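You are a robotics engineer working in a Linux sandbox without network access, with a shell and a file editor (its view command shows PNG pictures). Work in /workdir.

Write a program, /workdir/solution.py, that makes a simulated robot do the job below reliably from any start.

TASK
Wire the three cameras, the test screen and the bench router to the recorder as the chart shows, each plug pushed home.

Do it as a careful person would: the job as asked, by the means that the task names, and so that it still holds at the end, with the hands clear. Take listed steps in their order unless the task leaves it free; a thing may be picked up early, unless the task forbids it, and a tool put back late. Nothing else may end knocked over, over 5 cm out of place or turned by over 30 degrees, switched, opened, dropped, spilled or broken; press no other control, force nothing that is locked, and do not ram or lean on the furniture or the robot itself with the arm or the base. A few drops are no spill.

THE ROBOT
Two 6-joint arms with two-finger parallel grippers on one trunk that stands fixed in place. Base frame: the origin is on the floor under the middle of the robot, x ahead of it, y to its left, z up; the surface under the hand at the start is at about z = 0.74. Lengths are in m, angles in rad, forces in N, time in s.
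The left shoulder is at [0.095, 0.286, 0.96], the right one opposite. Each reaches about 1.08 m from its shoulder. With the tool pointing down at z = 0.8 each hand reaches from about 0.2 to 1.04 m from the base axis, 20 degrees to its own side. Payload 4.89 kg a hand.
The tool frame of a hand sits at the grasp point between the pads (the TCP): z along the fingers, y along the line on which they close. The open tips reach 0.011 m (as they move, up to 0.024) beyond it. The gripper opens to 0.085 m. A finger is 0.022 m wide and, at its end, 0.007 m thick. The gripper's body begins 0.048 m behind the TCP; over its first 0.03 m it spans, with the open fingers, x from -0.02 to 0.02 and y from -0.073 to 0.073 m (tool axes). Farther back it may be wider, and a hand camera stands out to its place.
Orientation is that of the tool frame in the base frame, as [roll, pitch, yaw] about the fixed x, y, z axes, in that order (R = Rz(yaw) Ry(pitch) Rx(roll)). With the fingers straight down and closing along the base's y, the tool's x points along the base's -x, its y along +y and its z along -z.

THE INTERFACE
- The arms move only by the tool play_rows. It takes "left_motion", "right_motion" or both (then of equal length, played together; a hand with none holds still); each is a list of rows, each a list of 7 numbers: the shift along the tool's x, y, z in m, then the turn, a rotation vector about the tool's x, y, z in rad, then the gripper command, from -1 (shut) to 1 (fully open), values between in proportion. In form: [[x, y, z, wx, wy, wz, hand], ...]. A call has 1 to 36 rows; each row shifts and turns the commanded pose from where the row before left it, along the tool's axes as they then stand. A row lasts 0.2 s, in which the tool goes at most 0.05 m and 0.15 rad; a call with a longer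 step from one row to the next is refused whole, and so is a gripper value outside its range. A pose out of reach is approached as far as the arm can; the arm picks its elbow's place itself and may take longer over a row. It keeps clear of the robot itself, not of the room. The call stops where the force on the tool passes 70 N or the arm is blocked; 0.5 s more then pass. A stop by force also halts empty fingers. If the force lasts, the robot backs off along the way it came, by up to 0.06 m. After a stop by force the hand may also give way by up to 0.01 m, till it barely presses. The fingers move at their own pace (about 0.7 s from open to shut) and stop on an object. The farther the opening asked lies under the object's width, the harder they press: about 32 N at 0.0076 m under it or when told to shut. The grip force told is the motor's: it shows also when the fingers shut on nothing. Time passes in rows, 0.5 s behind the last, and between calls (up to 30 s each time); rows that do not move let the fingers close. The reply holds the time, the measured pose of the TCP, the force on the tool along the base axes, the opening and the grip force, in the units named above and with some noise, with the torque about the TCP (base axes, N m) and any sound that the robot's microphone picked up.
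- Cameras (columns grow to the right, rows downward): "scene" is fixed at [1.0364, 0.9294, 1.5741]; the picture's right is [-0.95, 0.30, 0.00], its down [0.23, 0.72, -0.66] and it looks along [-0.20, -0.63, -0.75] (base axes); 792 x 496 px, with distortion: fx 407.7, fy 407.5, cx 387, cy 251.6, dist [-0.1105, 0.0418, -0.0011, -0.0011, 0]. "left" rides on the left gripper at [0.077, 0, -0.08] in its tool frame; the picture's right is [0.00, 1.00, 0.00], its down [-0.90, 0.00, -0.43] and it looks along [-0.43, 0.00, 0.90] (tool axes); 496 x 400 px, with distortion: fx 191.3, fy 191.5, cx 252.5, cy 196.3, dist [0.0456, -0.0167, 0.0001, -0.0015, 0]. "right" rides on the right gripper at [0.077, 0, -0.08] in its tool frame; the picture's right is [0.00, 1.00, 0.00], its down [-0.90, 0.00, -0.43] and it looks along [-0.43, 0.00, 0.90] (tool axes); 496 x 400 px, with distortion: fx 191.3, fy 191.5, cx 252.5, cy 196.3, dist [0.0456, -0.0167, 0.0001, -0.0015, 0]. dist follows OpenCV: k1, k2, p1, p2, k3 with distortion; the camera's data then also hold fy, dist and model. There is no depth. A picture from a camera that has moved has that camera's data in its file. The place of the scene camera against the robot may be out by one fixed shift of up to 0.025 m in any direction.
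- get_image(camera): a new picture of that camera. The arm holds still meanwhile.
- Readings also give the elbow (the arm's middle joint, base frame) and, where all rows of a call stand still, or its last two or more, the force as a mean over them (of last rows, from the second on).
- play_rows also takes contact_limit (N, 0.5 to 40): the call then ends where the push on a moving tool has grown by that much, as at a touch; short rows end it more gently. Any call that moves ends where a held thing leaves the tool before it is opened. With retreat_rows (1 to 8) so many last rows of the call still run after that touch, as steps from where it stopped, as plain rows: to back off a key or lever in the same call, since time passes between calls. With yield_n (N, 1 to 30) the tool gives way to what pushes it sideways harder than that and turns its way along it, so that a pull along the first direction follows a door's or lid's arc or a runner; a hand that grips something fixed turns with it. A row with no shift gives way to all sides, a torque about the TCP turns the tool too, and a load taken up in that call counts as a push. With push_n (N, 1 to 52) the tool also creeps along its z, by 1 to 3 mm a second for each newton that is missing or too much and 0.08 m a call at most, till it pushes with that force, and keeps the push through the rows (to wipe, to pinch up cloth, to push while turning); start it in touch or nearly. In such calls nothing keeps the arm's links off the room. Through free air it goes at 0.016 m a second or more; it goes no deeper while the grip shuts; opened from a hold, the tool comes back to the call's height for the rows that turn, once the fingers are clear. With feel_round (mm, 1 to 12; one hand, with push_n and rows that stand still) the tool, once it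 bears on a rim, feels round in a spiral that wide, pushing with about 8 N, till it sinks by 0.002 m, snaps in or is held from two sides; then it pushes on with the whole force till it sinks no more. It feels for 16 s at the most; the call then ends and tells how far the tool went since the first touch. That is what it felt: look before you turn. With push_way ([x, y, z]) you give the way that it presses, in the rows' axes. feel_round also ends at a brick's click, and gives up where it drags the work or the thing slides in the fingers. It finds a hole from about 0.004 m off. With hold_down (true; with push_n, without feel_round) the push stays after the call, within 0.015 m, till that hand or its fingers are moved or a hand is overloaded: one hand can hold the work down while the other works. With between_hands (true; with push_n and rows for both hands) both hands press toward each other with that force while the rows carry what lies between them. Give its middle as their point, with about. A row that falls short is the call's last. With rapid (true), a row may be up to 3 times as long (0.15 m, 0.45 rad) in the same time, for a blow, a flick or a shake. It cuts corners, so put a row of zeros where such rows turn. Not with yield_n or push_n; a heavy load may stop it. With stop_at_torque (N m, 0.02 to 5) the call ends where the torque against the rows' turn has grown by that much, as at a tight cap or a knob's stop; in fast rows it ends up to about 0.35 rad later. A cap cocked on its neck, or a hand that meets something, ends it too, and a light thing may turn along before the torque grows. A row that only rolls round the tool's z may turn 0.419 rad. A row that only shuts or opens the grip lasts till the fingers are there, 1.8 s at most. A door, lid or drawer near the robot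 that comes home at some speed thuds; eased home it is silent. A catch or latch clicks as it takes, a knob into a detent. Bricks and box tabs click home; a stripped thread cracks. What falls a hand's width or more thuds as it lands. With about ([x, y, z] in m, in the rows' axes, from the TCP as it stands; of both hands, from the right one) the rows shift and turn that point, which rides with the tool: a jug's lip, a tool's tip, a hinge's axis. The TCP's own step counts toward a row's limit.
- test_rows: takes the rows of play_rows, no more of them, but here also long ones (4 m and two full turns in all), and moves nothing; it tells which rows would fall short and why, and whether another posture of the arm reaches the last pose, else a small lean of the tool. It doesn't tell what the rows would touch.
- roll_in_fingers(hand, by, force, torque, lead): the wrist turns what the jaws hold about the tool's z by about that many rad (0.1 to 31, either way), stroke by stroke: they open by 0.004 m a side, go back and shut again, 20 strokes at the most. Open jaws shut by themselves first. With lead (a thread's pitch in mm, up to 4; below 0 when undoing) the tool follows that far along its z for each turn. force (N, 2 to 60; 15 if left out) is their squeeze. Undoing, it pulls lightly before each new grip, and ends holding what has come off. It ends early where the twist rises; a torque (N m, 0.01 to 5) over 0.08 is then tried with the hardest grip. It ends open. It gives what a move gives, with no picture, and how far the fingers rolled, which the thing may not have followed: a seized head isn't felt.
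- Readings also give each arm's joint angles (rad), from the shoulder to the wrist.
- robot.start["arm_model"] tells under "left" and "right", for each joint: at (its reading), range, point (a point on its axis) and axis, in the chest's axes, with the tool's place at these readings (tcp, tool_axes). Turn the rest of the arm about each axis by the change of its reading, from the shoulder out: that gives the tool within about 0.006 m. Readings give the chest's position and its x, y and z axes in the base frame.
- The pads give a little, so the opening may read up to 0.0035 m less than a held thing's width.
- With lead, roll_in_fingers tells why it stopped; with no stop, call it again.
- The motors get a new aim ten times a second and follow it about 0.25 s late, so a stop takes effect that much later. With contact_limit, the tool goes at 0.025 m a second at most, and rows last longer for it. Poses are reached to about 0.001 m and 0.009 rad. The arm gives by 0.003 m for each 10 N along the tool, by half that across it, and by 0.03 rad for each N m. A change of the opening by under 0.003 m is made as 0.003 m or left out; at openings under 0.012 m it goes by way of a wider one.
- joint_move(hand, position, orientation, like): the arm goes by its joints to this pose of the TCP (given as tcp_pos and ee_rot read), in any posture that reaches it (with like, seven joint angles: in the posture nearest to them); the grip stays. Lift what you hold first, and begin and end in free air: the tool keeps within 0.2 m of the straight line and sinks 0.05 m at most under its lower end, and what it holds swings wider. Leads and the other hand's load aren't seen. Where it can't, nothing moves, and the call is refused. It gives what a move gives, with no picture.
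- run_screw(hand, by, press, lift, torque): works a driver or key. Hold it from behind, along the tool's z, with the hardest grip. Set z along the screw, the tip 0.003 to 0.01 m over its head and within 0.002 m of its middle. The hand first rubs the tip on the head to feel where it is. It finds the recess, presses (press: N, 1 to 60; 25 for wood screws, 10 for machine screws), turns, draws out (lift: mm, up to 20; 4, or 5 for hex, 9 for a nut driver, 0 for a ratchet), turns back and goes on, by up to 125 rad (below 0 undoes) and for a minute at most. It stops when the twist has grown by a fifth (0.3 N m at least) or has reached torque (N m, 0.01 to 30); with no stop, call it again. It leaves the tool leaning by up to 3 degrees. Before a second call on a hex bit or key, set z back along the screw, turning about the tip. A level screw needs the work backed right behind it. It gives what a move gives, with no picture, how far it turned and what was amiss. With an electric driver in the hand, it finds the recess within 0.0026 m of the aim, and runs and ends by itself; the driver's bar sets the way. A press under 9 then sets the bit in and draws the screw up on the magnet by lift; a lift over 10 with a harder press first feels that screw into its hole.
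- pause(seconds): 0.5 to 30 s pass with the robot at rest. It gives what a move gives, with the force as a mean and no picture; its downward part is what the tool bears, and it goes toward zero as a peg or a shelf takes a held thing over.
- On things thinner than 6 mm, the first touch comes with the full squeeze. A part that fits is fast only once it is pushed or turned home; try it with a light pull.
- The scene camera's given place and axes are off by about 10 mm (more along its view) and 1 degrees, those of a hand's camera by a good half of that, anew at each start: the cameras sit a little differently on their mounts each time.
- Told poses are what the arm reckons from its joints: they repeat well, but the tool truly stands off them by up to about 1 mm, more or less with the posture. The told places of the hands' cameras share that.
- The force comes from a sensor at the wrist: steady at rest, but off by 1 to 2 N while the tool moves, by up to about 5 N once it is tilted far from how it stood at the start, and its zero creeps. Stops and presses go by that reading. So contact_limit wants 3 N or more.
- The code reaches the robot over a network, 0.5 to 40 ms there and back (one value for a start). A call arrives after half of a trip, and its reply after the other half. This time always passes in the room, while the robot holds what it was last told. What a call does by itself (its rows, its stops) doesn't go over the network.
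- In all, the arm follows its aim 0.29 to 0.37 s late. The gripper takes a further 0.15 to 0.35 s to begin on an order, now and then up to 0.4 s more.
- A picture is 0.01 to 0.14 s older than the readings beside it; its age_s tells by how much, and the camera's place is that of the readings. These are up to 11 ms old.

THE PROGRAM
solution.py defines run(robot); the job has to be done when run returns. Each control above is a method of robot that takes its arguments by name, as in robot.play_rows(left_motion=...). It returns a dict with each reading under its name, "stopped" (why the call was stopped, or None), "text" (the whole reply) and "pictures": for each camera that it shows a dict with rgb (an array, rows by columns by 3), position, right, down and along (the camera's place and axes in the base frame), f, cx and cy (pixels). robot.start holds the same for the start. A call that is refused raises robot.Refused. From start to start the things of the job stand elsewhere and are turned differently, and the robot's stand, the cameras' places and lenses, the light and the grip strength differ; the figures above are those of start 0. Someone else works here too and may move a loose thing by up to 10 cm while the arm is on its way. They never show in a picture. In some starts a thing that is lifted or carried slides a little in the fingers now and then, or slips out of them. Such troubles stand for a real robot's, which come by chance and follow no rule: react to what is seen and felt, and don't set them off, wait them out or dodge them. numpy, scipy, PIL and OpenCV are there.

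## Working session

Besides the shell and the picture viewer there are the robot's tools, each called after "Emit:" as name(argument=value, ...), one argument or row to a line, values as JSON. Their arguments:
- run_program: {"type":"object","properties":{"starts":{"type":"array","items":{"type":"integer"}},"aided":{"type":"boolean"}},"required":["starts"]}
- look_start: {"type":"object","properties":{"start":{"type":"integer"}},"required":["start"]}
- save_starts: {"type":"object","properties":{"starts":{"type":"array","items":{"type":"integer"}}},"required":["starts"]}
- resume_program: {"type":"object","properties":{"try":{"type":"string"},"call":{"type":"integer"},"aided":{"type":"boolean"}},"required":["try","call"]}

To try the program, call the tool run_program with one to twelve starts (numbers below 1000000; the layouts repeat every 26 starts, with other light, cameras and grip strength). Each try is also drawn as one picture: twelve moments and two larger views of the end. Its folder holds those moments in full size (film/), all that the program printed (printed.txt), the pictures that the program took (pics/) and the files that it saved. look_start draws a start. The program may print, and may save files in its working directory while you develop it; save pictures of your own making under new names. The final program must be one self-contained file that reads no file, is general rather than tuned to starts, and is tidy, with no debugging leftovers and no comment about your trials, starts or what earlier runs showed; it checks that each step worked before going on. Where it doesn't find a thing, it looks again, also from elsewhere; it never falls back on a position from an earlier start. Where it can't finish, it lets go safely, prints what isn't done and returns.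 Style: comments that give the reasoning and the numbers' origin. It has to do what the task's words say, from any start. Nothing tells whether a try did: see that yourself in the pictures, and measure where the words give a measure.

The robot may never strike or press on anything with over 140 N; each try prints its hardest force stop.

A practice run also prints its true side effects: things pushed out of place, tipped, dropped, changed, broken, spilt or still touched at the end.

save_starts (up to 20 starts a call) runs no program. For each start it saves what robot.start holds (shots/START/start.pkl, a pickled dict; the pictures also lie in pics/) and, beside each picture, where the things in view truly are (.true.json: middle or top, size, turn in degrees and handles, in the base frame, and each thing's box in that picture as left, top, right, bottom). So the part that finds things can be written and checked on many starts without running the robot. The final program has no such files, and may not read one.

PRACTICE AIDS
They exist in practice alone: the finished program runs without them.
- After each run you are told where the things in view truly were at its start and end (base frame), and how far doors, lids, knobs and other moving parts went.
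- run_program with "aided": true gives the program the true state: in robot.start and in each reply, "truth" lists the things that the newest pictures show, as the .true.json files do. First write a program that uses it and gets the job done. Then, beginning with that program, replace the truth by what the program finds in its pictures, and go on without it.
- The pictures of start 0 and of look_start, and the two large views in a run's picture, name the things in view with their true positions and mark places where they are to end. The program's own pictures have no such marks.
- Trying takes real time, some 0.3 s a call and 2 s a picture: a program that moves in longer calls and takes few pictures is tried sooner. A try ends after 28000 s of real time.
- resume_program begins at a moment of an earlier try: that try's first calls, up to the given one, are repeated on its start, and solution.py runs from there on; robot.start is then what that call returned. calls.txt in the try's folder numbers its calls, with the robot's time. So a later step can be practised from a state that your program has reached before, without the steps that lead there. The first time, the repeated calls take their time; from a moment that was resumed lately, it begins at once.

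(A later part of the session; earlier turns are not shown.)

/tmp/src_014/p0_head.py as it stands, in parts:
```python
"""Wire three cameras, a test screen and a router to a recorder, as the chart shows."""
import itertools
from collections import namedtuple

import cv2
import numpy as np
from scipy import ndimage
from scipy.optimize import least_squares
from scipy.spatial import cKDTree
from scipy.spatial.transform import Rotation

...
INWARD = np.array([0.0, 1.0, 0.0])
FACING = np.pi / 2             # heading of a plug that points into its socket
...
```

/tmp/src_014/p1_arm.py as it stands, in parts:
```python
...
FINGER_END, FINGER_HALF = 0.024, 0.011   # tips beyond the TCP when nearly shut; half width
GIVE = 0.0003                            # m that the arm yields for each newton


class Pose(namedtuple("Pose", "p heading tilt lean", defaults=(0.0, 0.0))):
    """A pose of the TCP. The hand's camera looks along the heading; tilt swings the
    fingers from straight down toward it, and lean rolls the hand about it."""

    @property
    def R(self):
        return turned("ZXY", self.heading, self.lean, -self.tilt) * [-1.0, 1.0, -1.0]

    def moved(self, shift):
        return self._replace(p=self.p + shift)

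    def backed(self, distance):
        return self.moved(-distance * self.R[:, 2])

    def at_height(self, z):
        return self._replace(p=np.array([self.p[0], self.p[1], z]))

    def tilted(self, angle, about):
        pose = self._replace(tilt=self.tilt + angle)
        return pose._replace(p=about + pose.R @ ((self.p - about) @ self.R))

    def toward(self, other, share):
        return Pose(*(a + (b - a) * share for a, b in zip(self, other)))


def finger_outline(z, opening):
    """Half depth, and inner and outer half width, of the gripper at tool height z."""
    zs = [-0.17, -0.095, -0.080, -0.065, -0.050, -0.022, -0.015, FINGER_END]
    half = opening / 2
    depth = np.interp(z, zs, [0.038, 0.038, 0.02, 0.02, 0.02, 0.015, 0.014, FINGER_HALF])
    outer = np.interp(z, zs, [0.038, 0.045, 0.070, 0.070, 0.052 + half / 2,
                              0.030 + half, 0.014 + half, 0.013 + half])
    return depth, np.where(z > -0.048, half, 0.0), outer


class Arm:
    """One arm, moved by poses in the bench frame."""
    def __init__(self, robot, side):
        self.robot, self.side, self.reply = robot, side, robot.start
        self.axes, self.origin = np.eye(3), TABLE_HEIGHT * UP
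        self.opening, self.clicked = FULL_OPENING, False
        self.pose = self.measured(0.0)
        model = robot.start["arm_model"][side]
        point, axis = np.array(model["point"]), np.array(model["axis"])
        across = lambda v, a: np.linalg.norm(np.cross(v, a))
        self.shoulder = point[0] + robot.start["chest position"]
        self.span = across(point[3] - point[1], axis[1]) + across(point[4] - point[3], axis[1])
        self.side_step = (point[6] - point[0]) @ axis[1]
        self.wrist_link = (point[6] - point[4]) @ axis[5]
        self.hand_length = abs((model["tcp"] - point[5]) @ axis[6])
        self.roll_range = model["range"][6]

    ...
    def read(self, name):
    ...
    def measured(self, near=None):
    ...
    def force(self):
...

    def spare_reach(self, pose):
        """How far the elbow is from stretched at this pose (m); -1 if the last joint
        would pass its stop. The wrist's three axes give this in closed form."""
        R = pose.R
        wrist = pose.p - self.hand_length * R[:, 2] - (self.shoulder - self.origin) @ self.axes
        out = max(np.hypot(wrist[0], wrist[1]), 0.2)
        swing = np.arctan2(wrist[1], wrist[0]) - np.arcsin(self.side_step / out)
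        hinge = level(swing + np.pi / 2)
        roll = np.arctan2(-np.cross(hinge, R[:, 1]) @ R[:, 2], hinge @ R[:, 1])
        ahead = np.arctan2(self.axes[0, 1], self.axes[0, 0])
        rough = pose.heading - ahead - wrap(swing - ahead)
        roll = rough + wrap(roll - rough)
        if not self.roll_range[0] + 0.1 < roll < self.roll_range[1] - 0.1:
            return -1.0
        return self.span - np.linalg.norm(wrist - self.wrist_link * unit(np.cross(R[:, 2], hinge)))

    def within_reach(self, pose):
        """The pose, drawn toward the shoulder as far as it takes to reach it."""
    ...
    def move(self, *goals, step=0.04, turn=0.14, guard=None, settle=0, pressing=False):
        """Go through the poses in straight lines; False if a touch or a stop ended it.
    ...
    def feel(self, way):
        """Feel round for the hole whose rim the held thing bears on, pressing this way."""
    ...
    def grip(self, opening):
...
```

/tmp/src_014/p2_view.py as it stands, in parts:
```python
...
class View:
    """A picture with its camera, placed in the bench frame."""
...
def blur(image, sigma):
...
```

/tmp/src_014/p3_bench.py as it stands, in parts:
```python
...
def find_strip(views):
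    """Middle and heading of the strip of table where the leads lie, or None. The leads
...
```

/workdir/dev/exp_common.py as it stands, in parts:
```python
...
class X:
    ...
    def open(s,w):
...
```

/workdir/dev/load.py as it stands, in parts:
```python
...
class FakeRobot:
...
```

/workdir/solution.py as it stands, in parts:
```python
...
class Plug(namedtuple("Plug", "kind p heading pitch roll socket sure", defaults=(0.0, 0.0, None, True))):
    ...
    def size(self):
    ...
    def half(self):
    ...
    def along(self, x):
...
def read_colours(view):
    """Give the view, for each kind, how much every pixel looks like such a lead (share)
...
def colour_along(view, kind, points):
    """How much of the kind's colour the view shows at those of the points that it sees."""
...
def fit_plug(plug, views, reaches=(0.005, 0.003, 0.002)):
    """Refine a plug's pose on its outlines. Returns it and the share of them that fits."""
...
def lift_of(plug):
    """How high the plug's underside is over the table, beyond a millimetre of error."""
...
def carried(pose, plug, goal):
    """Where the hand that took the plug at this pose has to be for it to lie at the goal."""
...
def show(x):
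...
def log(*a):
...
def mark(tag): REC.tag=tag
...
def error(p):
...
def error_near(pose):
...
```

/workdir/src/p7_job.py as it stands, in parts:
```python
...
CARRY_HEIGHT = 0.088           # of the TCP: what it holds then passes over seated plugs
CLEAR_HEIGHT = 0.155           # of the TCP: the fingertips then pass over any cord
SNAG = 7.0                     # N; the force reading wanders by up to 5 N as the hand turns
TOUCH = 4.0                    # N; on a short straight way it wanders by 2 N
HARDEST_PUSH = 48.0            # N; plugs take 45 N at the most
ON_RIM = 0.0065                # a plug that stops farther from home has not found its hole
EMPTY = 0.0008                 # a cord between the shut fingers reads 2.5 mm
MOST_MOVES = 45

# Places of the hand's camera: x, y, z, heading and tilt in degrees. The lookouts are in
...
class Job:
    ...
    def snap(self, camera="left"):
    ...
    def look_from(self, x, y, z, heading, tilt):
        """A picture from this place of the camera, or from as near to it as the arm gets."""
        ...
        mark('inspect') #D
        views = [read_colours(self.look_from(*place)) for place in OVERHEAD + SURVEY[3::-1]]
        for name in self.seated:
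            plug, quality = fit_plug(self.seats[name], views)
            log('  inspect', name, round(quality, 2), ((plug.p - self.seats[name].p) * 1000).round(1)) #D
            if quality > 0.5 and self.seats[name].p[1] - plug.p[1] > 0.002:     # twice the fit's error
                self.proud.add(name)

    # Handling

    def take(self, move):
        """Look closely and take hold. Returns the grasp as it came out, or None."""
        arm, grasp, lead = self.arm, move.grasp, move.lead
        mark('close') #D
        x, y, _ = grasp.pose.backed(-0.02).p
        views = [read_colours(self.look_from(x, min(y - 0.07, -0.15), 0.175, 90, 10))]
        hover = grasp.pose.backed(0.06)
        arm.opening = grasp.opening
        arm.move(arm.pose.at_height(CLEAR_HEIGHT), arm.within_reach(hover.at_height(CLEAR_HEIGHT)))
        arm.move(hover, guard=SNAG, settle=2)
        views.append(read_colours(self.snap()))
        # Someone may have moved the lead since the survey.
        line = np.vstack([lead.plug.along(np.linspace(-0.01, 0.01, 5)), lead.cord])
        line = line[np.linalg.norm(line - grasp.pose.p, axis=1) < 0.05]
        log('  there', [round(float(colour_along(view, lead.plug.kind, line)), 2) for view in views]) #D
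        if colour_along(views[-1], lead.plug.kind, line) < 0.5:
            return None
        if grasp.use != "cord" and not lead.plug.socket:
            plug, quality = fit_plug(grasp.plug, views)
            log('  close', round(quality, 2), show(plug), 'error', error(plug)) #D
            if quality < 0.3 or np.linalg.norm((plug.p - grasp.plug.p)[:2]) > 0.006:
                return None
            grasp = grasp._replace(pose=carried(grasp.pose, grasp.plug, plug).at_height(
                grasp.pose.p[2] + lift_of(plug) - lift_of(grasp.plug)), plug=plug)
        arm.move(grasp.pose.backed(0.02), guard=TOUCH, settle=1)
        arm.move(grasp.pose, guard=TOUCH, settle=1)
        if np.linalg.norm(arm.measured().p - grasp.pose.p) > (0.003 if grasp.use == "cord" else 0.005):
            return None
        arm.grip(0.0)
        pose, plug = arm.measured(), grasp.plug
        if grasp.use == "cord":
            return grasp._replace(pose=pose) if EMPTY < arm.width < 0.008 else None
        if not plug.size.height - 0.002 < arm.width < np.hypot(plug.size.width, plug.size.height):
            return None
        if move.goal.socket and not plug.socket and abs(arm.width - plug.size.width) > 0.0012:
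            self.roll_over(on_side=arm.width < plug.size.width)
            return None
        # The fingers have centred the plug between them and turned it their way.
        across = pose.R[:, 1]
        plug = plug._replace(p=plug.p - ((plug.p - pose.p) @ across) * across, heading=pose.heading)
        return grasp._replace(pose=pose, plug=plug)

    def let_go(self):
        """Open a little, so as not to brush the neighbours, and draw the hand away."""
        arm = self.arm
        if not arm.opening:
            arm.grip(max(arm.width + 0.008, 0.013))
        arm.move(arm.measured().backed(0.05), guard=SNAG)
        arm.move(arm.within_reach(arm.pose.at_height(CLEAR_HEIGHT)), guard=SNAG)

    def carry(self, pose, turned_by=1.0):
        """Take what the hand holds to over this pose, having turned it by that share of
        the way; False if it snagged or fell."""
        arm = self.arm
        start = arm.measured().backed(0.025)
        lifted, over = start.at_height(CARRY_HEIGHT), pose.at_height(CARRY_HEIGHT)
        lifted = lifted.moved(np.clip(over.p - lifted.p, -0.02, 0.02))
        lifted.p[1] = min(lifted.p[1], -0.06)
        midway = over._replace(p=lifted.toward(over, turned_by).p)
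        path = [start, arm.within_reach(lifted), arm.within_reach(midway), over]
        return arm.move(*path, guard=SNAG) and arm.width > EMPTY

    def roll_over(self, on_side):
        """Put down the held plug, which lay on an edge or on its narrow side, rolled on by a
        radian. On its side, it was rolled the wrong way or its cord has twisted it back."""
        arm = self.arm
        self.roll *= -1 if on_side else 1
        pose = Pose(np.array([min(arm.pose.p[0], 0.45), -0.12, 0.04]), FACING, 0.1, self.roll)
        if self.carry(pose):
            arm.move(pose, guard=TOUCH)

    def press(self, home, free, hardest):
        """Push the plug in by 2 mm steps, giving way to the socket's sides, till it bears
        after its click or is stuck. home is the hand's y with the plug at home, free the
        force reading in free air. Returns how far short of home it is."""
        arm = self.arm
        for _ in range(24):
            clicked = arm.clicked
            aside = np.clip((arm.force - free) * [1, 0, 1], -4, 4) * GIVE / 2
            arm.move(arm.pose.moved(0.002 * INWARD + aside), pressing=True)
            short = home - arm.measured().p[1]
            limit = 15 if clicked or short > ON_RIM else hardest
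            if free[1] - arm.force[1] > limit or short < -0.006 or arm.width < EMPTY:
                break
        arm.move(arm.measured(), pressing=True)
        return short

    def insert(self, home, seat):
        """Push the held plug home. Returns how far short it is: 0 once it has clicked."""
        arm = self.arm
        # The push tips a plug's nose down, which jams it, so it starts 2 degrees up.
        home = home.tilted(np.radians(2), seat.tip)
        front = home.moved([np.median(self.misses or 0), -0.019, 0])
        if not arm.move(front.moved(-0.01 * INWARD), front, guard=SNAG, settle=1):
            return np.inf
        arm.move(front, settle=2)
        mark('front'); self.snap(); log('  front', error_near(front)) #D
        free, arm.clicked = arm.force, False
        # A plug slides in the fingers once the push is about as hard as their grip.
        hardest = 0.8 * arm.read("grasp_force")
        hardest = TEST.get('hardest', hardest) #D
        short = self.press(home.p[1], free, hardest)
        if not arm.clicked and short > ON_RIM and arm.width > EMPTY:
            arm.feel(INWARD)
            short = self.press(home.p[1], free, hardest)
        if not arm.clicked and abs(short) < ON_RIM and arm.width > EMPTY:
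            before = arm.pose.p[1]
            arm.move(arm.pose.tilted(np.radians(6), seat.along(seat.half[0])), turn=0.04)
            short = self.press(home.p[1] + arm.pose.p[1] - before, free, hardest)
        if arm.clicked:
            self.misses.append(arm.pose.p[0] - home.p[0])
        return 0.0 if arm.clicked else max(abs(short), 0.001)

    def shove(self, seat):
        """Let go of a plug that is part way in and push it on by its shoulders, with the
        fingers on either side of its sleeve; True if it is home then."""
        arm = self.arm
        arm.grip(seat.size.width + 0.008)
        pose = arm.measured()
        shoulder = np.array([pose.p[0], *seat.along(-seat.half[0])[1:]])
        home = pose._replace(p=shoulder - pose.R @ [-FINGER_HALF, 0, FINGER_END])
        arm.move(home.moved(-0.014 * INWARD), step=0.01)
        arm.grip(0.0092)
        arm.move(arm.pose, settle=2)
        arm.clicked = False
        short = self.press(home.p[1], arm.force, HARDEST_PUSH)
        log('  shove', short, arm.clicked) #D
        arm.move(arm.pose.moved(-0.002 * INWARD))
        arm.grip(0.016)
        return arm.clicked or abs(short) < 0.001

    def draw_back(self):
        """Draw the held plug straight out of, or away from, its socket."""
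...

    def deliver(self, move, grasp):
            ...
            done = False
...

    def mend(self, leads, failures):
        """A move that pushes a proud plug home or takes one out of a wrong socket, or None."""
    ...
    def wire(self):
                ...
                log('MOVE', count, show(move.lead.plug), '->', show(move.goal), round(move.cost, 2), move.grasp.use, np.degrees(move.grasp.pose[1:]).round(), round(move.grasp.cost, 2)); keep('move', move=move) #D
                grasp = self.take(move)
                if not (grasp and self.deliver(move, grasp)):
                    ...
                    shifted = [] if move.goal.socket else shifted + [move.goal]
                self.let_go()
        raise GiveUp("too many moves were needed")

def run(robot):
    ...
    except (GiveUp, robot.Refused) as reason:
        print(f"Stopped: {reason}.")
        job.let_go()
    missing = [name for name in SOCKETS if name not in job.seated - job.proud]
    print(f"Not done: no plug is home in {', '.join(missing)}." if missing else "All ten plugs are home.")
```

```bash
cd /workdir; sed -n 60,100p src/p2_view.py; cat src/p3_bench.py; ls dev shots | tr '\n' ' '
```

```text
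    def on_plane(self, pixels, height):
        rays = self.rays(pixels)
        return self.p + rays * (height - self.p[2]) / np.minimum(rays[..., 2:], -1e-3)


def sample(image, pixels):
    """Values of a one-channel image between its pixels; 0 outside it."""
    return ndimage.map_coordinates(image, [pixels[..., 1], pixels[..., 0]], order=1)


def blur(image, sigma):
    return cv2.GaussianBlur(image, (0, 0), sigma)


def disc(size):
    return cv2.getStructuringElement(cv2.MORPH_ELLIPSE, (size, size))


def plane_grid(origin, across, down, us, vs):
    return origin + us[None, :, None] * across + vs[:, None, None] * down


def peaks(image, size, floor):
    """Local maxima as (column, row), the highest first."""
    rows, cols = np.nonzero((image == ndimage.maximum_filter(image, size)) & (image > floor))
    return np.c_[cols, rows][np.argsort(-image[rows, cols])]


def summit(a, b, c):
    """Where the parabola through three evenly spaced values peaks, from the middle one."""
    return (a - c) / (2 * (a - 2 * b + c) - 1e-9)


# ------------------------------------------------------------------ finding the sockets

def find_strip(views):
    """Middle and heading of the strip of table where the leads lie, or None. The leads
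    are the only thin yellow or blue lines that are a hand's span long on the table."""
    cell = 0.003
    grid = plane_grid(0.003 * UP, level(0), level(FACING), np.arange(0.15, 1.3, cell), np.arange(-1, 1, cell))
    pieces = []
    for view, kind in itertools.product(views, ("yellow", "blue")):
        tint = blur(view.tint[kind], 0.7)
        thin = cv2.morphologyEx(tint, cv2.MORPH_TOPHAT, disc(7))
        thin *= (cv2.medianBlur(view.grey, 5) > 0.55) & (abs(blur(tint, 6)) < 0.2)
        found = sample(thin, view.pixels(grid)) > 0.12
        labels, _ = ndimage.label(found, np.ones((3, 3)))
        for k, box in enumerate(ndimage.find_objects(labels)):
            points = grid[box][labels[box] == k + 1]
            length = np.linalg.norm(np.ptp(points, axis=0))
            if length > 0.15 and len(points) * cell ** 2 < 0.03 * length:
                pieces.append((points.mean(0), np.linalg.eigh(np.cov(points.T))[1][:, 2], length))
    if not pieces:
        return None
    middles, ways, lengths = map(np.array, zip(*pieces))
    # The leads lie side by side: keep the largest group of pieces along one line.
    along = np.array([(abs(ways @ way) > 0.9) & (abs(np.cross(middles - middle, way)[:, 2]) < 0.17)
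                      for middle, way, _ in pieces])
    best = np.argmax(along @ lengths ** 2)
    weights = along[best] * lengths ** 2
    middle = weights @ middles / weights.sum() * [1, 1, 0]
    way = (weights * np.sign(ways @ ways[best])) @ ways
    return middle, np.arctan2(way[1], way[0])


def find_row(view):
    """Origin and heading of the row of sockets in a picture, or None: the line of yellow
    spots at socket height whose spacing is that of the six video sockets."""
    tint = view.tint["yellow"] / (blur(view.grey, 4) + 0.4)
    smooth = blur(tint, 3.0)
    xx, yy, xy = (cv2.Sobel(smooth, -1, *order) for order in ((2, 0), (0, 2), (1, 1)))
    roundness = -(xx + yy) / 2 - np.hypot((xx - yy) / 2, xy)     # zero along a cord
    spots = view.on_plane(peaks(roundness, 7, 0.012)[:60].reshape(-1, 2), SOCKET_HEIGHT)
    spots = spots[:, 0] + 1j * spots[:, 1]
    places = np.array([x for kind, x in SOCKETS.values() if kind == "yellow"])
    best, found = 3.9, None                                      # five good spots or more
    for a, b in itertools.permutations(spots, 2):
        for i, j in ((0, 4), (1, 5), (0, 3), (2, 5)):
            way = (b - a) / (places[j] - places[i])
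            origin = a - way * places[i]
            # The camera's own error changes the scale by a few percent.
            if abs(abs(way) - 1) < 0.08 and ((complex(*view.p[:2]) - origin) / way).imag < 0:
                miss = abs(origin + way * places[:, None] - spots).min(1)
                score = np.maximum(1 - (miss / 0.007) ** 2, 0).sum()
                if score > best:
                    best, found = score, (np.array([origin.real, origin.imag, 0.0]), np.angle(way))
    return found


def see_socket(view, kind, centre, search):
    """The pixel of a socket's middle, or None. Its rim is a yellow ring 15.5 mm across or
    a grey or blue frame of 23.5 x 15 mm, matched in a square-on image of the front."""
    cell = 0.0005
    sight = view.p - centre
    if -sight[1] < 0.35 * np.linalg.norm(sight) or np.linalg.norm(sight) > 0.42:
        return None
    x, z = np.meshgrid(np.arange(-30, 31) * cell, np.arange(-20, 21) * cell)
    if kind == "yellow":
        rim = (np.hypot(x, z) < 0.00775) & (np.hypot(x, z) > 0.00325)
    else:
        hole = (0.0075, 0.003) if kind == "black" else (0.0065, 0.0045)
        rim = (abs(x) < 0.01175) & (abs(z) < 0.0076) & ((abs(x) > hole[0]) | (abs(z) > hole[1]))
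    more = int(search / cell)
    grid = plane_grid(centre, level(0), UP, np.arange(-30 - more, 31 + more) * cell,
                      np.arange(-20 - more, 21 + more) * cell)
    pixels = view.pixels(grid)
    if sample(view.clear, pixels[more:-more, more:-more]).min() < 0.5:
        return None
    patch = sample(view.grey if kind == "black" else view.tint[kind], pixels)
    softness = 0.8 * np.linalg.norm(sight) / view.K[0, 0] / cell
    match = cv2.matchTemplate(patch, blur(rim.astype(np.float32), softness), cv2.TM_CCOEFF_NORMED)
    row, col = np.unravel_index(match.argmax(), match.shape)
    if match[row, col] < 0.75 or not (0 < row < 2 * more and 0 < col < 2 * more):
        return None
    shift = [col - more + summit(*match[row, col - 1:col + 2]), 0,
             row - more + summit(*match[row - 1:row + 2, col])]
    return view.pixels(centre + np.array(shift) * cell)


def adjust(views, arm, mount, sockets, search):
    """Bundle adjustment: the sockets' places and the camera's seat on its mount that best
    explain where the sockets show. Returns both, and how often each socket was seen."""
    kinds = [kind for kind, _ in SOCKETS.values()]
    nominal = np.array([(x, 0.0, SOCKET_HEIGHT) for _, x in SOCKETS.values()])
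    sightings = []
    for view in views:
        view.place(arm.axes, arm.origin, mount)
        seen = {k: see_socket(view, kinds[k], centre, search) for k, centre in enumerate(sockets)}
        seen = {k: pixel for k, pixel in seen.items() if pixel is not None}
        if seen:
            sightings.append((view, list(seen), np.array(list(seen.values()))))

    def misfit(q):
        places = q[9:].reshape(-1, 3)
        row = nominal @ turned("Z", q[8]).T + [q[6], q[7], 0]
        # In standard deviations: the mount's stated error, 2 mm for a socket against the
        # row's drawing, 0.3 pixels for a sighting.
        parts = [q[:3] / 0.006, q[3:6] / 0.01, (places - row).ravel() / 0.002]
        for view, which, pixels in sightings:
            view.place(arm.axes, arm.origin, q[:6])
            parts.append((view.pixels(places[which]) - pixels).ravel() / 0.3)
        return np.concatenate(parts)

    q = least_squares(misfit, np.r_[mount, 0, 0, 0, sockets.ravel()], loss="soft_l1", x_scale=0.001).x
    counts = np.bincount([k for _, which, _ in sightings for k in which], minlength=len(kinds))
    return q[:6], q[9:].reshape(-1, 3), counts


# -------------------------------------------------------------------- reading the chart

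def find_links(view):
    """The ends of the chart's three yellow lines, top row and left end first, or None.
    The hand's camera sees the chart upside down."""
    tint = blur(view.tint["yellow"], 0.6) / (blur(view.grey, 3) + 0.1)
    labels, _ = ndimage.label(cv2.morphologyEx(tint, cv2.MORPH_TOPHAT, np.ones((15, 1))) > 0.15, np.ones((3, 3)))
    lines = []
    for k, (rows, cols) in enumerate(ndimage.find_objects(labels)):
        if cols.stop - cols.start > max(35, 3 * (rows.stop - rows.start)):
            v, u = np.nonzero(labels == k + 1)
            ends = np.array([u.max(), u.min()])
            lines.append(np.c_[ends, np.polyval(np.polyfit(u, v, 1), ends)])
    for a, b, c in itertools.combinations(sorted(lines, key=lambda line: -line[:, 1].sum()), 3):
        length, spacing = np.linalg.norm(b[1] - b[0]), np.linalg.norm(a - c, axis=1).max() / 2
        if abs(a - 2 * b + c).max() < 0.1 * length and 0.15 < spacing / length < 0.5:
            return np.array([a, b, c])
    return None


# The digits 1, 2 and 3 of a bold sans-serif type, as strokes in a box of 50 x 80.
DIGITS = ([(4, 16), (26, 0), (26, 80), (0, 80), (50, 80)],
          [(2, 16), (12, 2), (36, 2), (48, 14), (46, 32), (10, 62), (0, 80), (50, 80)],
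          [(2, 14), (14, 1), (36, 1), (47, 12), (44, 30), (22, 38), (46, 47), (50, 66), (38, 79), (12, 79), (0, 66)])


def likeness(patch, strokes):
    """The best match of a digit, of any likely size and sharpness, within the patch."""
    drawn = cv2.polylines(np.zeros((120, 110), np.float32), [np.int32(strokes) + [30, 20]], False, 1, 16)
    shapes = (blur(cv2.resize(drawn, (width, height), interpolation=cv2.INTER_AREA), softness)
              for width, height, softness in itertools.product((38, 43, 48), (36, 40, 44, 48), (1.5, 3.0)))
    return max(cv2.matchTemplate(patch - blur(patch, 4), shape - blur(shape, 4), cv2.TM_CCOEFF_NORMED).max()
               for shape in shapes)


def chart_digits(view):
    """How much the label at the right end of each camera's line ends like 1, 2 and 3, as
    a 3 x 3 table; zeros if the chart does not show. The labels are white on black."""
    links, table = find_links(view), np.zeros((3, 3))
    if links is None:
        return table
    down, lines = (links[2, 1] - links[0, 1]) / 2, np.linspace(-0.55, 0.55, 66)
    for row, (left, right) in enumerate(links):
        along = np.linspace(0.1, 1.4, 260)
        band = sample(view.grey, plane_grid(right, right - left, down, along, lines[13:53]))
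        # The label ends at the white of the card, which is wider than any letter's stroke.
        broad = np.percentile(ndimage.grey_opening(band, (1, 13)), 12, axis=0)
        end = along[100 + np.argmax(broad[100:] > np.percentile(band[:, :100], [5, 98]).mean())]
        patch = sample(view.grey, plane_grid(right, right - left, down, end * np.linspace(0.62, 0.96, 68), lines))
        table[row] = [likeness(patch, strokes) for strokes in DIGITS]
    return table


dev: base0.py cal0.py exp1.py exp2.py exp3.py exp4.py exp_common.py face0.py geo1.py geo2.py hooks.py load.py main_collect.py mkresume.py review.py show.py t_cal.py t_chart.py t_close.py t_crop.py t_dims.py t_drape.py t_force.py t_layouts.py t_leads.py t_plan.py t_roll.py t_seat.py t_strip.py t_surveys.py zoom.py  shots: 0 1 10 11 12 13 14 15 16 17 18 19 2 20 21 22 23 24 25 3 4 5 6 7 8 9 
```

Emit:
save_starts(
  starts=[1001,1002,1003,1004,1005,1006,1007,1008,1009,1010,1011,1012,1013,1014,1015,1016,1017,1018,1019,1020],
)

```text
shots/1001: start.pkl, pics/000_scene.true.json, pics/000_right.true.json, pics/000_left.true.json
shots/1002: start.pkl, pics/000_scene.true.json, pics/000_right.true.json, pics/000_left.true.json
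shots/1003: start.pkl, pics/000_scene.true.json, pics/000_right.true.json, pics/000_left.true.json
shots/1004: start.pkl, pics/000_scene.true.json, pics/000_right.true.json, pics/000_left.true.json
shots/1005: start.pkl, pics/000_scene.true.json, pics/000_right.true.json, pics/000_left.true.json
shots/1006: start.pkl, pics/000_scene.true.json, pics/000_right.true.json, pics/000_left.true.json
shots/1007: start.pkl, pics/000_scene.true.json, pics/000_right.true.json, pics/000_left.true.json
shots/1008: start.pkl, pics/000_scene.true.json, pics/000_right.true.json, pics/000_left.true.json
shots/1009: start.pkl, pics/000_scene.true.json, pics/000_right.true.json, pics/000_left.true.json
shots/1010: start.pkl, pics/000_scene.true.json, pics/000_right.true.json, pics/000_left.true.json
shots/1011: start.pkl, pics/000_scene.true.json, pics/000_right.true.json, pics/000_left.true.json
shots/1012: start.pkl, pics/000_scene.true.json, pics/000_right.true.json, pics/000_left.true.json
shots/1013: start.pkl, pics/000_scene.true.json, pics/000_right.true.json, pics/000_left.true.json
shots/1014: start.pkl, pics/000_scene.true.json, pics/000_right.true.json, pics/000_left.true.json
shots/1015: start.pkl, pics/000_scene.true.json, pics/000_right.true.json, pics/000_left.true.json
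shots/1016: start.pkl, pics/000_scene.true.json, pics/000_right.true.json, pics/000_left.true.json
shots/1017: start.pkl, pics/000_scene.true.json, pics/000_right.true.json, pics/000_left.true.json
shots/1018: start.pkl, pics/000_scene.true.json, pics/000_right.true.json, pics/000_left.true.json
shots/1019: start.pkl, pics/000_scene.true.json, pics/000_right.true.json, pics/000_left.true.json
shots/1020: start.pkl, pics/000_scene.true.json, pics/000_right.true.json, pics/000_left.true.json
```

Emit:
save_starts(
  starts=[1021,1022,1023,1024,1025,1026,1027,1028,1029,1030,1031,1032,1033,1034,1035,1036,1037,1038,1039,1040],
)

```text
shots/1021: start.pkl, pics/000_scene.true.json, pics/000_right.true.json, pics/000_left.true.json
shots/1022: start.pkl, pics/000_scene.true.json, pics/000_right.true.json, pics/000_left.true.json
shots/1023: start.pkl, pics/000_scene.true.json, pics/000_right.true.json, pics/000_left.true.json
shots/1024: start.pkl, pics/000_scene.true.json, pics/000_right.true.json, pics/000_left.true.json
shots/1025: start.pkl, pics/000_scene.true.json, pics/000_right.true.json, pics/000_left.true.json
shots/1026: start.pkl, pics/000_scene.true.json, pics/000_right.true.json, pics/000_left.true.json
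shots/1027: start.pkl, pics/000_scene.true.json, pics/000_right.true.json, pics/000_left.true.json
shots/1028: start.pkl, pics/000_scene.true.json, pics/000_right.true.json, pics/000_left.true.json
shots/1029: start.pkl, pics/000_scene.true.json, pics/000_right.true.json, pics/000_left.true.json
shots/1030: start.pkl, pics/000_scene.true.json, pics/000_right.true.json, pics/000_left.true.json
shots/1031: start.pkl, pics/000_scene.true.json, pics/000_right.true.json, pics/000_left.true.json
shots/1032: start.pkl, pics/000_scene.true.json, pics/000_right.true.json, pics/000_left.true.json
shots/1033: start.pkl, pics/000_scene.true.json, pics/000_right.true.json, pics/000_left.true.json
shots/1034: start.pkl, pics/000_scene.true.json, pics/000_right.true.json, pics/000_left.true.json
shots/1035: start.pkl, pics/000_scene.true.json, pics/000_right.true.json, pics/000_left.true.json
shots/1036: start.pkl, pics/000_scene.true.json, pics/000_right.true.json, pics/000_left.true.json
shots/1037: start.pkl, pics/000_scene.true.json, pics/000_right.true.json, pics/000_left.true.json
shots/1038: start.pkl, pics/000_scene.true.json, pics/000_right.true.json, pics/000_left.true.json
shots/1039: start.pkl, pics/000_scene.true.json, pics/000_right.true.json, pics/000_left.true.json
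shots/1040: start.pkl, pics/000_scene.true.json, pics/000_right.true.json, pics/000_left.true.json
```

```bash
cd /workdir && cat > dev/t_starts.py <<'EOF'
exec(open('/workdir/dev/load.py').read())
import os
rows=[]
for s in sorted(map(int,os.listdir('shots'))):
    if len(sys.argv)>1 and s<int(sys.argv[1]): continue
    st=pickle.load(open(f'shots/{s}/start.pkl','rb')); arm=Arm(FakeRobot(st),'left')
    V=[View(p,arm,on_hand=False) for p in st['pictures'].values()]
    r=find_strip(V)
    im=st['pictures']['left']['rgb'].astype(np.float32); g=im.mean(2)
    bright=g>np.percentile(g,60); col=np.median(im[bright],0)
    flat=bright&(abs(blur(g,2)-blur(g,4))<0.5); noise=(g-blur(g,2))[flat].std()
    e1=np.hypot(*np.gradient(blur(g,0.5))); e2=np.hypot(*np.gradient(blur(g,2.5))); m=e2>np.percentile(e2,99)
    sharp=np.median(ndimage.maximum_filter(e1,3)[m]/e2[m])
    rows.append((s,*(r[0][:2] if r else (np.nan,)*2),np.degrees(r[1])%180 if r else np.nan,col.mean(),col[0]/col[2],col[1]*2/(col[0]+col[2]),noise/col.mean()*100,sharp,(im.max(2)>=254).mean()))
A=np.array(rows); np.save('/tmp/starts.npy',A)
names='start x y head bright r/b g noise sharp sat'.split()
for grp in (A[A[:,0]<26],A[A[:,0]>=26]):
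  if len(grp):
    print(len(grp),'none:',grp[np.isnan(grp[:,1]),0])
    for k in range(1,len(names)):
        o=grp[np.argsort(grp[:,k])]; print(' ',names[k],[(int(r[0]),round(float(r[k]),2)) for r in o[[0,1,-2,-1]]])
EOF
python dev/t_starts.py; python - <<'EOF'
import json
for s in (13,1001,1027):
    T=json.load(open(f'/workdir/shots/{s}/pics/000_scene.true.json')); T=T if isinstance(T,list) else T['things']
    print(s,[(t['name'][:6],[round(x,3) for x in t['centre'][:2]]) for t in T if 'lead' in t['name']])
EOF
```

```text
26 none: []
  x [(2, 0.66), (3, 0.7), (12, 0.81), (13, 0.82)]
  y [(0, 0.31), (6, 0.34), (9, 0.47), (7, 0.48)]
  head [(13, 38.96), (20, 38.97), (6, 50.71), (5, 51.95)]
  bright [(18, 92.0), (17, 116.33), (10, 174.0), (15, 174.33)]
  r/b [(10, 1.07), (24, 1.12), (3, 1.35), (9, 1.45)]
  g [(6, 1.01), (17, 1.02), (18, 1.07), (5, 1.08)]
  noise [(4, 1.22), (6, 1.25), (18, 2.57), (0, 2.77)]
  sharp [(4, 2.16), (6, 2.24), (0, 3.56), (14, 3.61)]
  sat [(2, 0.0), (4, 0.0), (15, 0.01), (3, 0.02)]
40 none: []
  x [(1016, 0.65), (1015, 0.67), (1027, 0.81), (1022, 0.82)]
  y [(1039, 0.3), (1014, 0.31), (1008, 0.47), (1023, 0.48)]
  head [(1008, 38.55), (1001, 38.65), (1039, 50.26), (1019, 52.19)]
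  bright [(1025, 103.0), (1001, 108.67), (1006, 197.0), (1040, 197.0)]
  r/b [(1007, 1.06), (1015, 1.07), (1021, 1.33), (1011, 1.42)]
  g [(1024, 1.01), (1011, 1.03), (1030, 1.06), (1029, 1.07)]
  noise [(1004, 1.36), (1038, 1.52), (1027, 3.14), (1001, 3.95)]
  sharp [(1035, 2.19), (1004, 2.31), (1017, 3.68), (1005, 3.71)]
  sat [(1004, 0.0), (1003, 0.0), (1006, 0.04), (1040, 0.06)]
13 [('yellow', [0.818, 0.486]), ('yellow', [0.86, 0.393]), ('yellow', [0.762, 0.321]), ('black ', [0.645, 0.145]), ('blue n', [0.579, 0.098])]
1001 [('yellow', [0.818, 0.486]), ('yellow', [0.861, 0.393]), ('yellow', [0.762, 0.321]), ('black ', [0.645, 0.145]), ('blue n', [0.579, 0.098])]
1027 [('yellow', [0.818, 0.486]), ('yellow', [0.861, 0.393]), ('yellow', [0.762, 0.321]), ('black ', [0.645, 0.145]), ('blue n', [0.579, 0.098])]
```

```bash
cd /workdir && python - <<'EOF'
p='src/p0_head.py'; s=open(p).read()
s=s.replace('''"""Wire three cameras, a test screen and a router to a recorder, as the chart shows."""
''','''"""Wire three cameras, a test screen and a router to a recorder, as the chart shows.

The left hand's camera finds the row of devices, reads the chart and measures the ten
sockets. Then, move by move: survey the table and trace the five leads from plug to plug;
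pick a plug to put into its socket or, if others lie in the way, in a freer place; look at
it closely, take it, and push it in till it clicks. Every move is planned from a new survey,
so a plug that has slipped, or a lead that someone has moved, is taken from where it now
lies. At the end the pairing and the depth of all ten plugs are checked by sight.
"""
''')
open(p,'w').write(s)

p='src/p1_arm.py'; s=open(p).read()
s=s.replace('''for each newton
''','''for each newton
EMPTY = 0.0008                           # a cord between the shut fingers reads 2.5 mm
''')
s=s.replace('''    def spare_reach(self''','''    @property
    def holding(self):
        return self.opening == 0 and self.width > EMPTY

    def spare_reach(self''')
s=s.replace('''        across = lambda v, a: np.linalg.norm(np.cross(v, a))
''','')
s=s.replace("across(point[3] - point[1], axis[1]) + across(point[4] - point[3], axis[1])","np.linalg.norm(np.cross(point[[3, 4]] - point[[1, 3]], axis[1]), axis=1).sum()")
s=s.replace('''of the gripper at tool height z."""''','''of the gripper at tool height z: from
    the robot's description, and the linkage as the other hand's camera shows it."""''')
open(p,'w').write(s.rstrip()+'\n\n\n')

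p='src/p7_job.py'; s=open(p).read()
s=s.replace('''EMPTY = 0.0008                 # a cord between the shut fingers reads 2.5 mm
MOST_MOVES = 45
''','''MOST_MOVES = 45                # ten plugs, and ample room for clearing and second tries
''')
a=s.index("    # Handling"); 
new='''    # Handling

    def aim(self, move):
        """Hover over the grasp and look closely. Returns the grasp, corrected by what
        shows there, or None if the lead is no longer where the survey saw it."""
        arm, grasp, lead = self.arm, move.grasp, move.lead
        mark('close') #D
        x, y, _ = grasp.pose.backed(-0.02).p
        views = [read_colours(self.look_from(x, min(y - 0.07, -0.15), 0.175, 90, 10))]
        hover = grasp.pose.backed(0.06)
        arm.opening = grasp.opening
        arm.move(arm.pose.at_height(CLEAR_HEIGHT), arm.within_reach(hover.at_height(CLEAR_HEIGHT)))
        if not arm.move(hover, guard=SNAG, settle=2):
            return None
        views.append(read_colours(self.snap()))
        line = np.vstack([lead.plug.along(np.linspace(-0.01, 0.01, 5)), lead.cord])
        line = line[np.linalg.norm(line - grasp.pose.p, axis=1) < 0.05]
        log('  there', [round(float(colour_along(view, lead.plug.kind, line)), 2) for view in views]) #D
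        if colour_along(views[-1], lead.plug.kind, line) < 0.5:
            return None
        if grasp.use == "cord" or lead.plug.socket:
            return grasp
        plug, quality = fit_plug(grasp.plug, views)
        log('  close', round(quality, 2), show(plug), 'error', error(plug)) #D
        # Farther off than this, the fingers would no longer clear the neighbours.
        if quality < 0.3 or np.linalg.norm((plug.p - grasp.plug.p)[:2]) > 0.006:
            return None
        height = grasp.pose.p[2] + lift_of(plug) - lift_of(grasp.plug)
        return grasp._replace(pose=carried(grasp.pose, grasp.plug, plug).at_height(height), plug=plug)

    def take(self, grasp):
        """Go down and take hold. Returns the grasp as it came out, or None if the fingers
        met something on their way or have something else between them."""
        arm = self.arm
        arm.move(grasp.pose.backed(0.02), guard=TOUCH, settle=1)
        arm.move(grasp.pose, guard=TOUCH, settle=1)
        if np.linalg.norm(arm.measured().p - grasp.pose.p) > (0.003 if grasp.use == "cord" else 0.005):
            return None
        arm.grip(0.0)
        pose, plug = arm.measured(), grasp.plug
        if grasp.use == "cord":
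            return grasp._replace(pose=pose) if EMPTY < arm.width < 0.008 else None
        if not plug.size.height - 0.002 < arm.width < np.hypot(plug.size.width, plug.size.height):
            return None
        # The fingers have centred the plug between them and turned it their way.
        across = pose.R[:, 1]
        plug = plug._replace(p=plug.p - ((plug.p - pose.p) @ across) * across, heading=pose.heading)
        return grasp._replace(pose=pose, plug=plug)

    def let_go(self):
        """Open a little, so as not to brush the neighbours, and draw the hand away."""
        arm = self.arm
        if not arm.opening:
            arm.grip(max(arm.width + 0.008, 0.013))
        arm.move(arm.measured().backed(0.05), guard=SNAG)
        arm.move(arm.within_reach(arm.pose.at_height(max(arm.pose.p[2], CLEAR_HEIGHT))), guard=SNAG)

    def carry(self, pose, turned_by=1.0):
        """Take what the hand holds to over this pose, having turned it by that share of
        the way; False if it snagged or fell."""
        arm = self.arm
        start = arm.measured().backed(0.025)
        lifted, over = start.at_height(CARRY_HEIGHT), pose.at_height(CARRY_HEIGHT)
        lifted = lifted.moved(np.clip(over.p - lifted.p, -0.02, 0.02))
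        lifted.p[1] = min(lifted.p[1], -0.06)                # room to turn before the devices
        midway = over._replace(p=lifted.toward(over, turned_by).p)
        path = [start, arm.within_reach(lifted), arm.within_reach(midway), over]
        return arm.move(*path, guard=SNAG) and arm.holding

    def lower(self, pose):
        """Let what the hand holds down to the height of this pose."""
        if self.arm.holding:
            self.arm.move(self.arm.pose.at_height(pose.p[2] + 0.001), guard=TOUCH)

    def roll_over(self, on_side):
        """Put down the held plug, which lay on an edge or on its narrow side, rolled on by a
        radian. On its side, it was rolled the wrong way or its cord has twisted it back."""
        self.roll *= -1 if on_side else 1
        pose = Pose(np.array([min(self.arm.pose.p[0], 0.45), -0.12, 0.04]), FACING, 0.1, self.roll)
        self.carry(pose)
        self.lower(pose)

    def press(self, home, free, hardest):
        """Push the plug in by 2 mm steps, giving way to the socket's sides, till it bears
        after its click or is stuck. home is the hand's y with the plug at home, free the
        force reading in free air. Returns how far short of home it is."""
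        arm = self.arm
        for _ in range(24):
            clicked = arm.clicked
            aside = np.clip((arm.force - free) * [1, 0, 1], -4, 4) * GIVE / 2
            arm.move(arm.pose.moved(0.002 * INWARD + aside), pressing=True)
            short = home - arm.measured().p[1]
            limit = BEARING if clicked or short > ON_RIM else hardest
            if free[1] - arm.force[1] > limit or short < -0.006 or arm.width < EMPTY:
                break
        arm.move(arm.measured(), pressing=True)              # ease off, lest the arm spring forward
        return short

    def insert(self, home, seat):
        """Push the held plug home. Returns how far short it is: 0 once it has clicked."""
        arm = self.arm
        # The push tips a plug's nose down, which jams it, so it starts 2 degrees up.
        home = home.tilted(np.radians(2), seat.tip)
        front = home.moved([np.median(self.misses or 0), -0.019, 0])     # the longest nose is 13 mm
        if not arm.move(front.moved(-0.01 * INWARD), front, guard=SNAG, settle=1):
            return np.inf
        arm.move(front, settle=2)
        mark('front'); self.snap(); log('  front', error_near(front)) #D
        free, arm.clicked = arm.force, False
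        # A plug slides in the fingers once the push is about as hard as their grip.
        hardest = 0.8 * arm.read("grasp_force")
        short = self.press(home.p[1], free, hardest)
        if not arm.clicked and short > ON_RIM and arm.holding:
            arm.feel(INWARD)
            short = self.press(home.p[1], free, hardest)
        if not arm.clicked and abs(short) < ON_RIM and arm.holding:      # jammed: lift its nose
            before = arm.pose.p[1]
            arm.move(arm.pose.tilted(np.radians(6), seat.along(seat.half[0])), turn=0.04)
            short = self.press(home.p[1] + arm.pose.p[1] - before, free, hardest)
        if arm.clicked:
            self.misses.append(arm.pose.p[0] - home.p[0])
        return 0.0 if arm.clicked else max(abs(short), 0.001)

    def shove(self, seat):
        """Let go of a plug that is part way in and push it on by its shoulders, with the
        fingers on either side of its 8 mm sleeve; True if it is home then."""
        arm = self.arm
        arm.grip(seat.size.width + 0.008)
        pose = arm.measured()
        shoulder = np.array([pose.p[0], *seat.along(-seat.half[0])[1:]])
        home = pose._replace(p=shoulder - pose.R @ [-FINGER_HALF, 0, FINGER_END])
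        arm.move(home.moved(-0.014 * INWARD), step=0.01)
        arm.grip(0.0092)
        arm.move(arm.pose, settle=2)
        arm.clicked = False
        short = self.press(home.p[1], arm.force, HARDEST_PUSH)
        log('  shove', short, arm.clicked) #D
        arm.move(arm.pose.moved(-0.002 * INWARD))
        arm.grip(0.016)
        if arm.clicked or abs(short) < 0.001:
            self.proud.discard(seat.socket)
        return seat.socket not in self.proud

    def draw_back(self):
        """Draw the held plug straight out of, or away from, its socket."""
        self.arm.move(self.arm.measured().moved(-0.03 * INWARD), step=0.002)

    def plug_in(self, move, home):
        """Bring the held plug to its socket and push it home; True if it is."""
        arm, seat = self.arm, move.goal
        # Turning early lets the slack of a closing loop bulge away from the devices.
        if not self.carry(home.moved(-0.04 * INWARD), 0.4 if move.lead.other.socket else 1.0):
            return False
        self.seated.add(seat.socket)                         # unless the next survey finds it empty
        short = self.insert(home, seat)
        if short == 0:
            return True
        self.proud.add(seat.socket)
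        if short < ON_RIM and arm.holding:
            return self.shove(seat)
        self.draw_back()
        return False

    def make(self, move):
        """Make a move, up to letting go; False if the plug did not get to its goal."""
        arm, plug, goal = self.arm, move.lead.plug, move.goal
        grasp = self.aim(move)
        grasp = grasp and self.take(grasp)
        if not grasp:
            return False
        if plug.socket and goal.socket:
            return self.shove(goal)
        if goal.socket and abs(arm.width - plug.size.width) > 0.0012:    # thrice the reading's step
            self.roll_over(on_side=arm.width < plug.size.width)
            return False
        if plug.socket:
            self.proud.add(plug.socket)                      # till a survey shows that it is out
            self.draw_back()
        there = carried(grasp.pose, grasp.plug, goal)
        if goal.socket and self.plug_in(move, there):
            return True
        done = not goal.socket and self.carry(there)
        if not done and not plug.socket and arm.holding:     # put it back where it lay
            there = grasp.pose
            self.carry(there)
        self.lower(there)
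        return done

'''
b=s.index("    def mend(self")
s=s[:a]+new+s[b:]
old=s[s.index("                grasp = self.take(move)"):s.index("                self.let_go()\n        raise")]
s=s.replace(old,'''                if self.make(move):
                    shifted = [] if move.goal.socket else shifted + [move.goal]
                else:
                    log('  FAILED') #D
                    failures.append(move.grasp)
''')
s=s.replace('''HARDEST_PUSH = 48.0''','''BEARING = 15.0                 # N; well over a nose's friction in its hole
HARDEST_PUSH = 48.0''')
s=s.replace('''        print(f"Stopped: {reason}.")
        job.let_go()
''','''        print(f"Stopped: {reason}.")
    job.let_go()
''')
open(p,'w').write(s)
EOF
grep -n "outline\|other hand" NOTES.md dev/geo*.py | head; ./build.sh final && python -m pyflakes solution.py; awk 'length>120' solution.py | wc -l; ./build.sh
```

```text
1602 solution.py
4
1696 solution.py
python3.13: No module named pyflakes
```

```bash
cd /workdir && head -12 dev/geo1.py | cut -c1-160; head -8 dev/geo2.py | cut -c1-160; cat lg.sh | head -30
```

```text
import sys,json; sys.path.insert(0,'dev')
from face0 import *
sys.path.insert(0,'.')
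from mont import mont
T=[t for t in json.load(open('shots/0/pics/000_scene.true.json'))['things'] if 'plug' in t['name']]
def ld(i):
    p=json.load(open(f'runs/003_start0/pics/{i:03d}_left.json')); p['rgb']=cv2.imread(f'runs/003_start0/pics/{i:03d}_left.png')[...,::-1].copy(); v=V(p); v.set(
out=[]
ra=(-0.032,0.032);rb=(-0.016,0.016);res=0.00012
for ti,top,side in [(1,ld(31),Vs[8]),(7,ld(57),Vs[5]),(8,ld(63),ld(17))]:
    t=T[ti];h=np.radians(t['yaw']+90);a=np.array([np.cos(h),np.sin(h),0]);b=np.cross(a,z);c=np.array(t['centre']);c[2]=0.7465
    out.append(grid(top.warp(c+0.005*z,a,b,ra,rb,res),ra,rb,res,0.0025))
import sys,json; sys.path.insert(0,'dev')
from face0 import *
sys.path.insert(0,'.')
from mont import mont
Bm=np.array([u,n,z])
boxes=[]
for a in (-237,-157,-77):
    boxes+=[(a-32,a+32,0,64,0,66),(a-27,a+27,18,68,72,126),(a-10,a+10,-20,0,0,3)]
#!/bin/bash
# compact log: moves, failures, doubtful surveys, stops and noises
python3 - "$@" <<'P'
import sys,re
for run in sys.argv[1:]:
    run=run.replace('runs/',''); out=[]
    for l in open(f'/workdir/runs/{run}/log.txt'):
        l=l.rstrip(); w=l.split()
        if l.startswith('MOVE'):
            m=re.match(r'MOVE (\d+) (.*) -> (.*) (\S+) (push|shift|cord) ',l); f=lambda t:re.sub(r',-?\d+ h.*','',t).replace('yel(','y').replace('bla(','k').replace('blu(','b')
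            out.append(f'| {m[1]} {f(m[2])}>{f(m[3])}'+('' if m[5]=='push' else ' '+m[5][0])+(f' c{m[4]}' if float(m[4])>3 else ''))
        elif w[0]=='FAILED': out.append('FAIL')
        elif w[0]=='seen':
            n=[t for t in w[1:6] if t[0].isdigit()]
            if len(n)<5 or any(int(t.split('+')[0])>=35 or ('+' in t and int(t.split('+')[1])<16 and k<3) for k,t in enumerate(n)) or 'MISPAIR' in l: out.append('{'+' '.join(n)+(' MISPAIR' if 'MISPAIR' in l else '')+'}')
        elif l.startswith('      '):
            if 'feel_round' in l: out.append('feel')
            elif 'stopped' in l: out.append('lost' if 'left the tool' in l else f'touch@{w[0]}' if "4.0}" in l else f'STOP@{w[0]}')
            h=re.search(r"heard: ([^']*)",l)
            if h and h[1]!='snap': out.append(f'{h[1]}@{w[0]}')
        elif w[0] not in('there','close','leads','front','inspect','mount','chart'): out.append('\n'+l[:200])
    print(run,' '.join(out))
P
```

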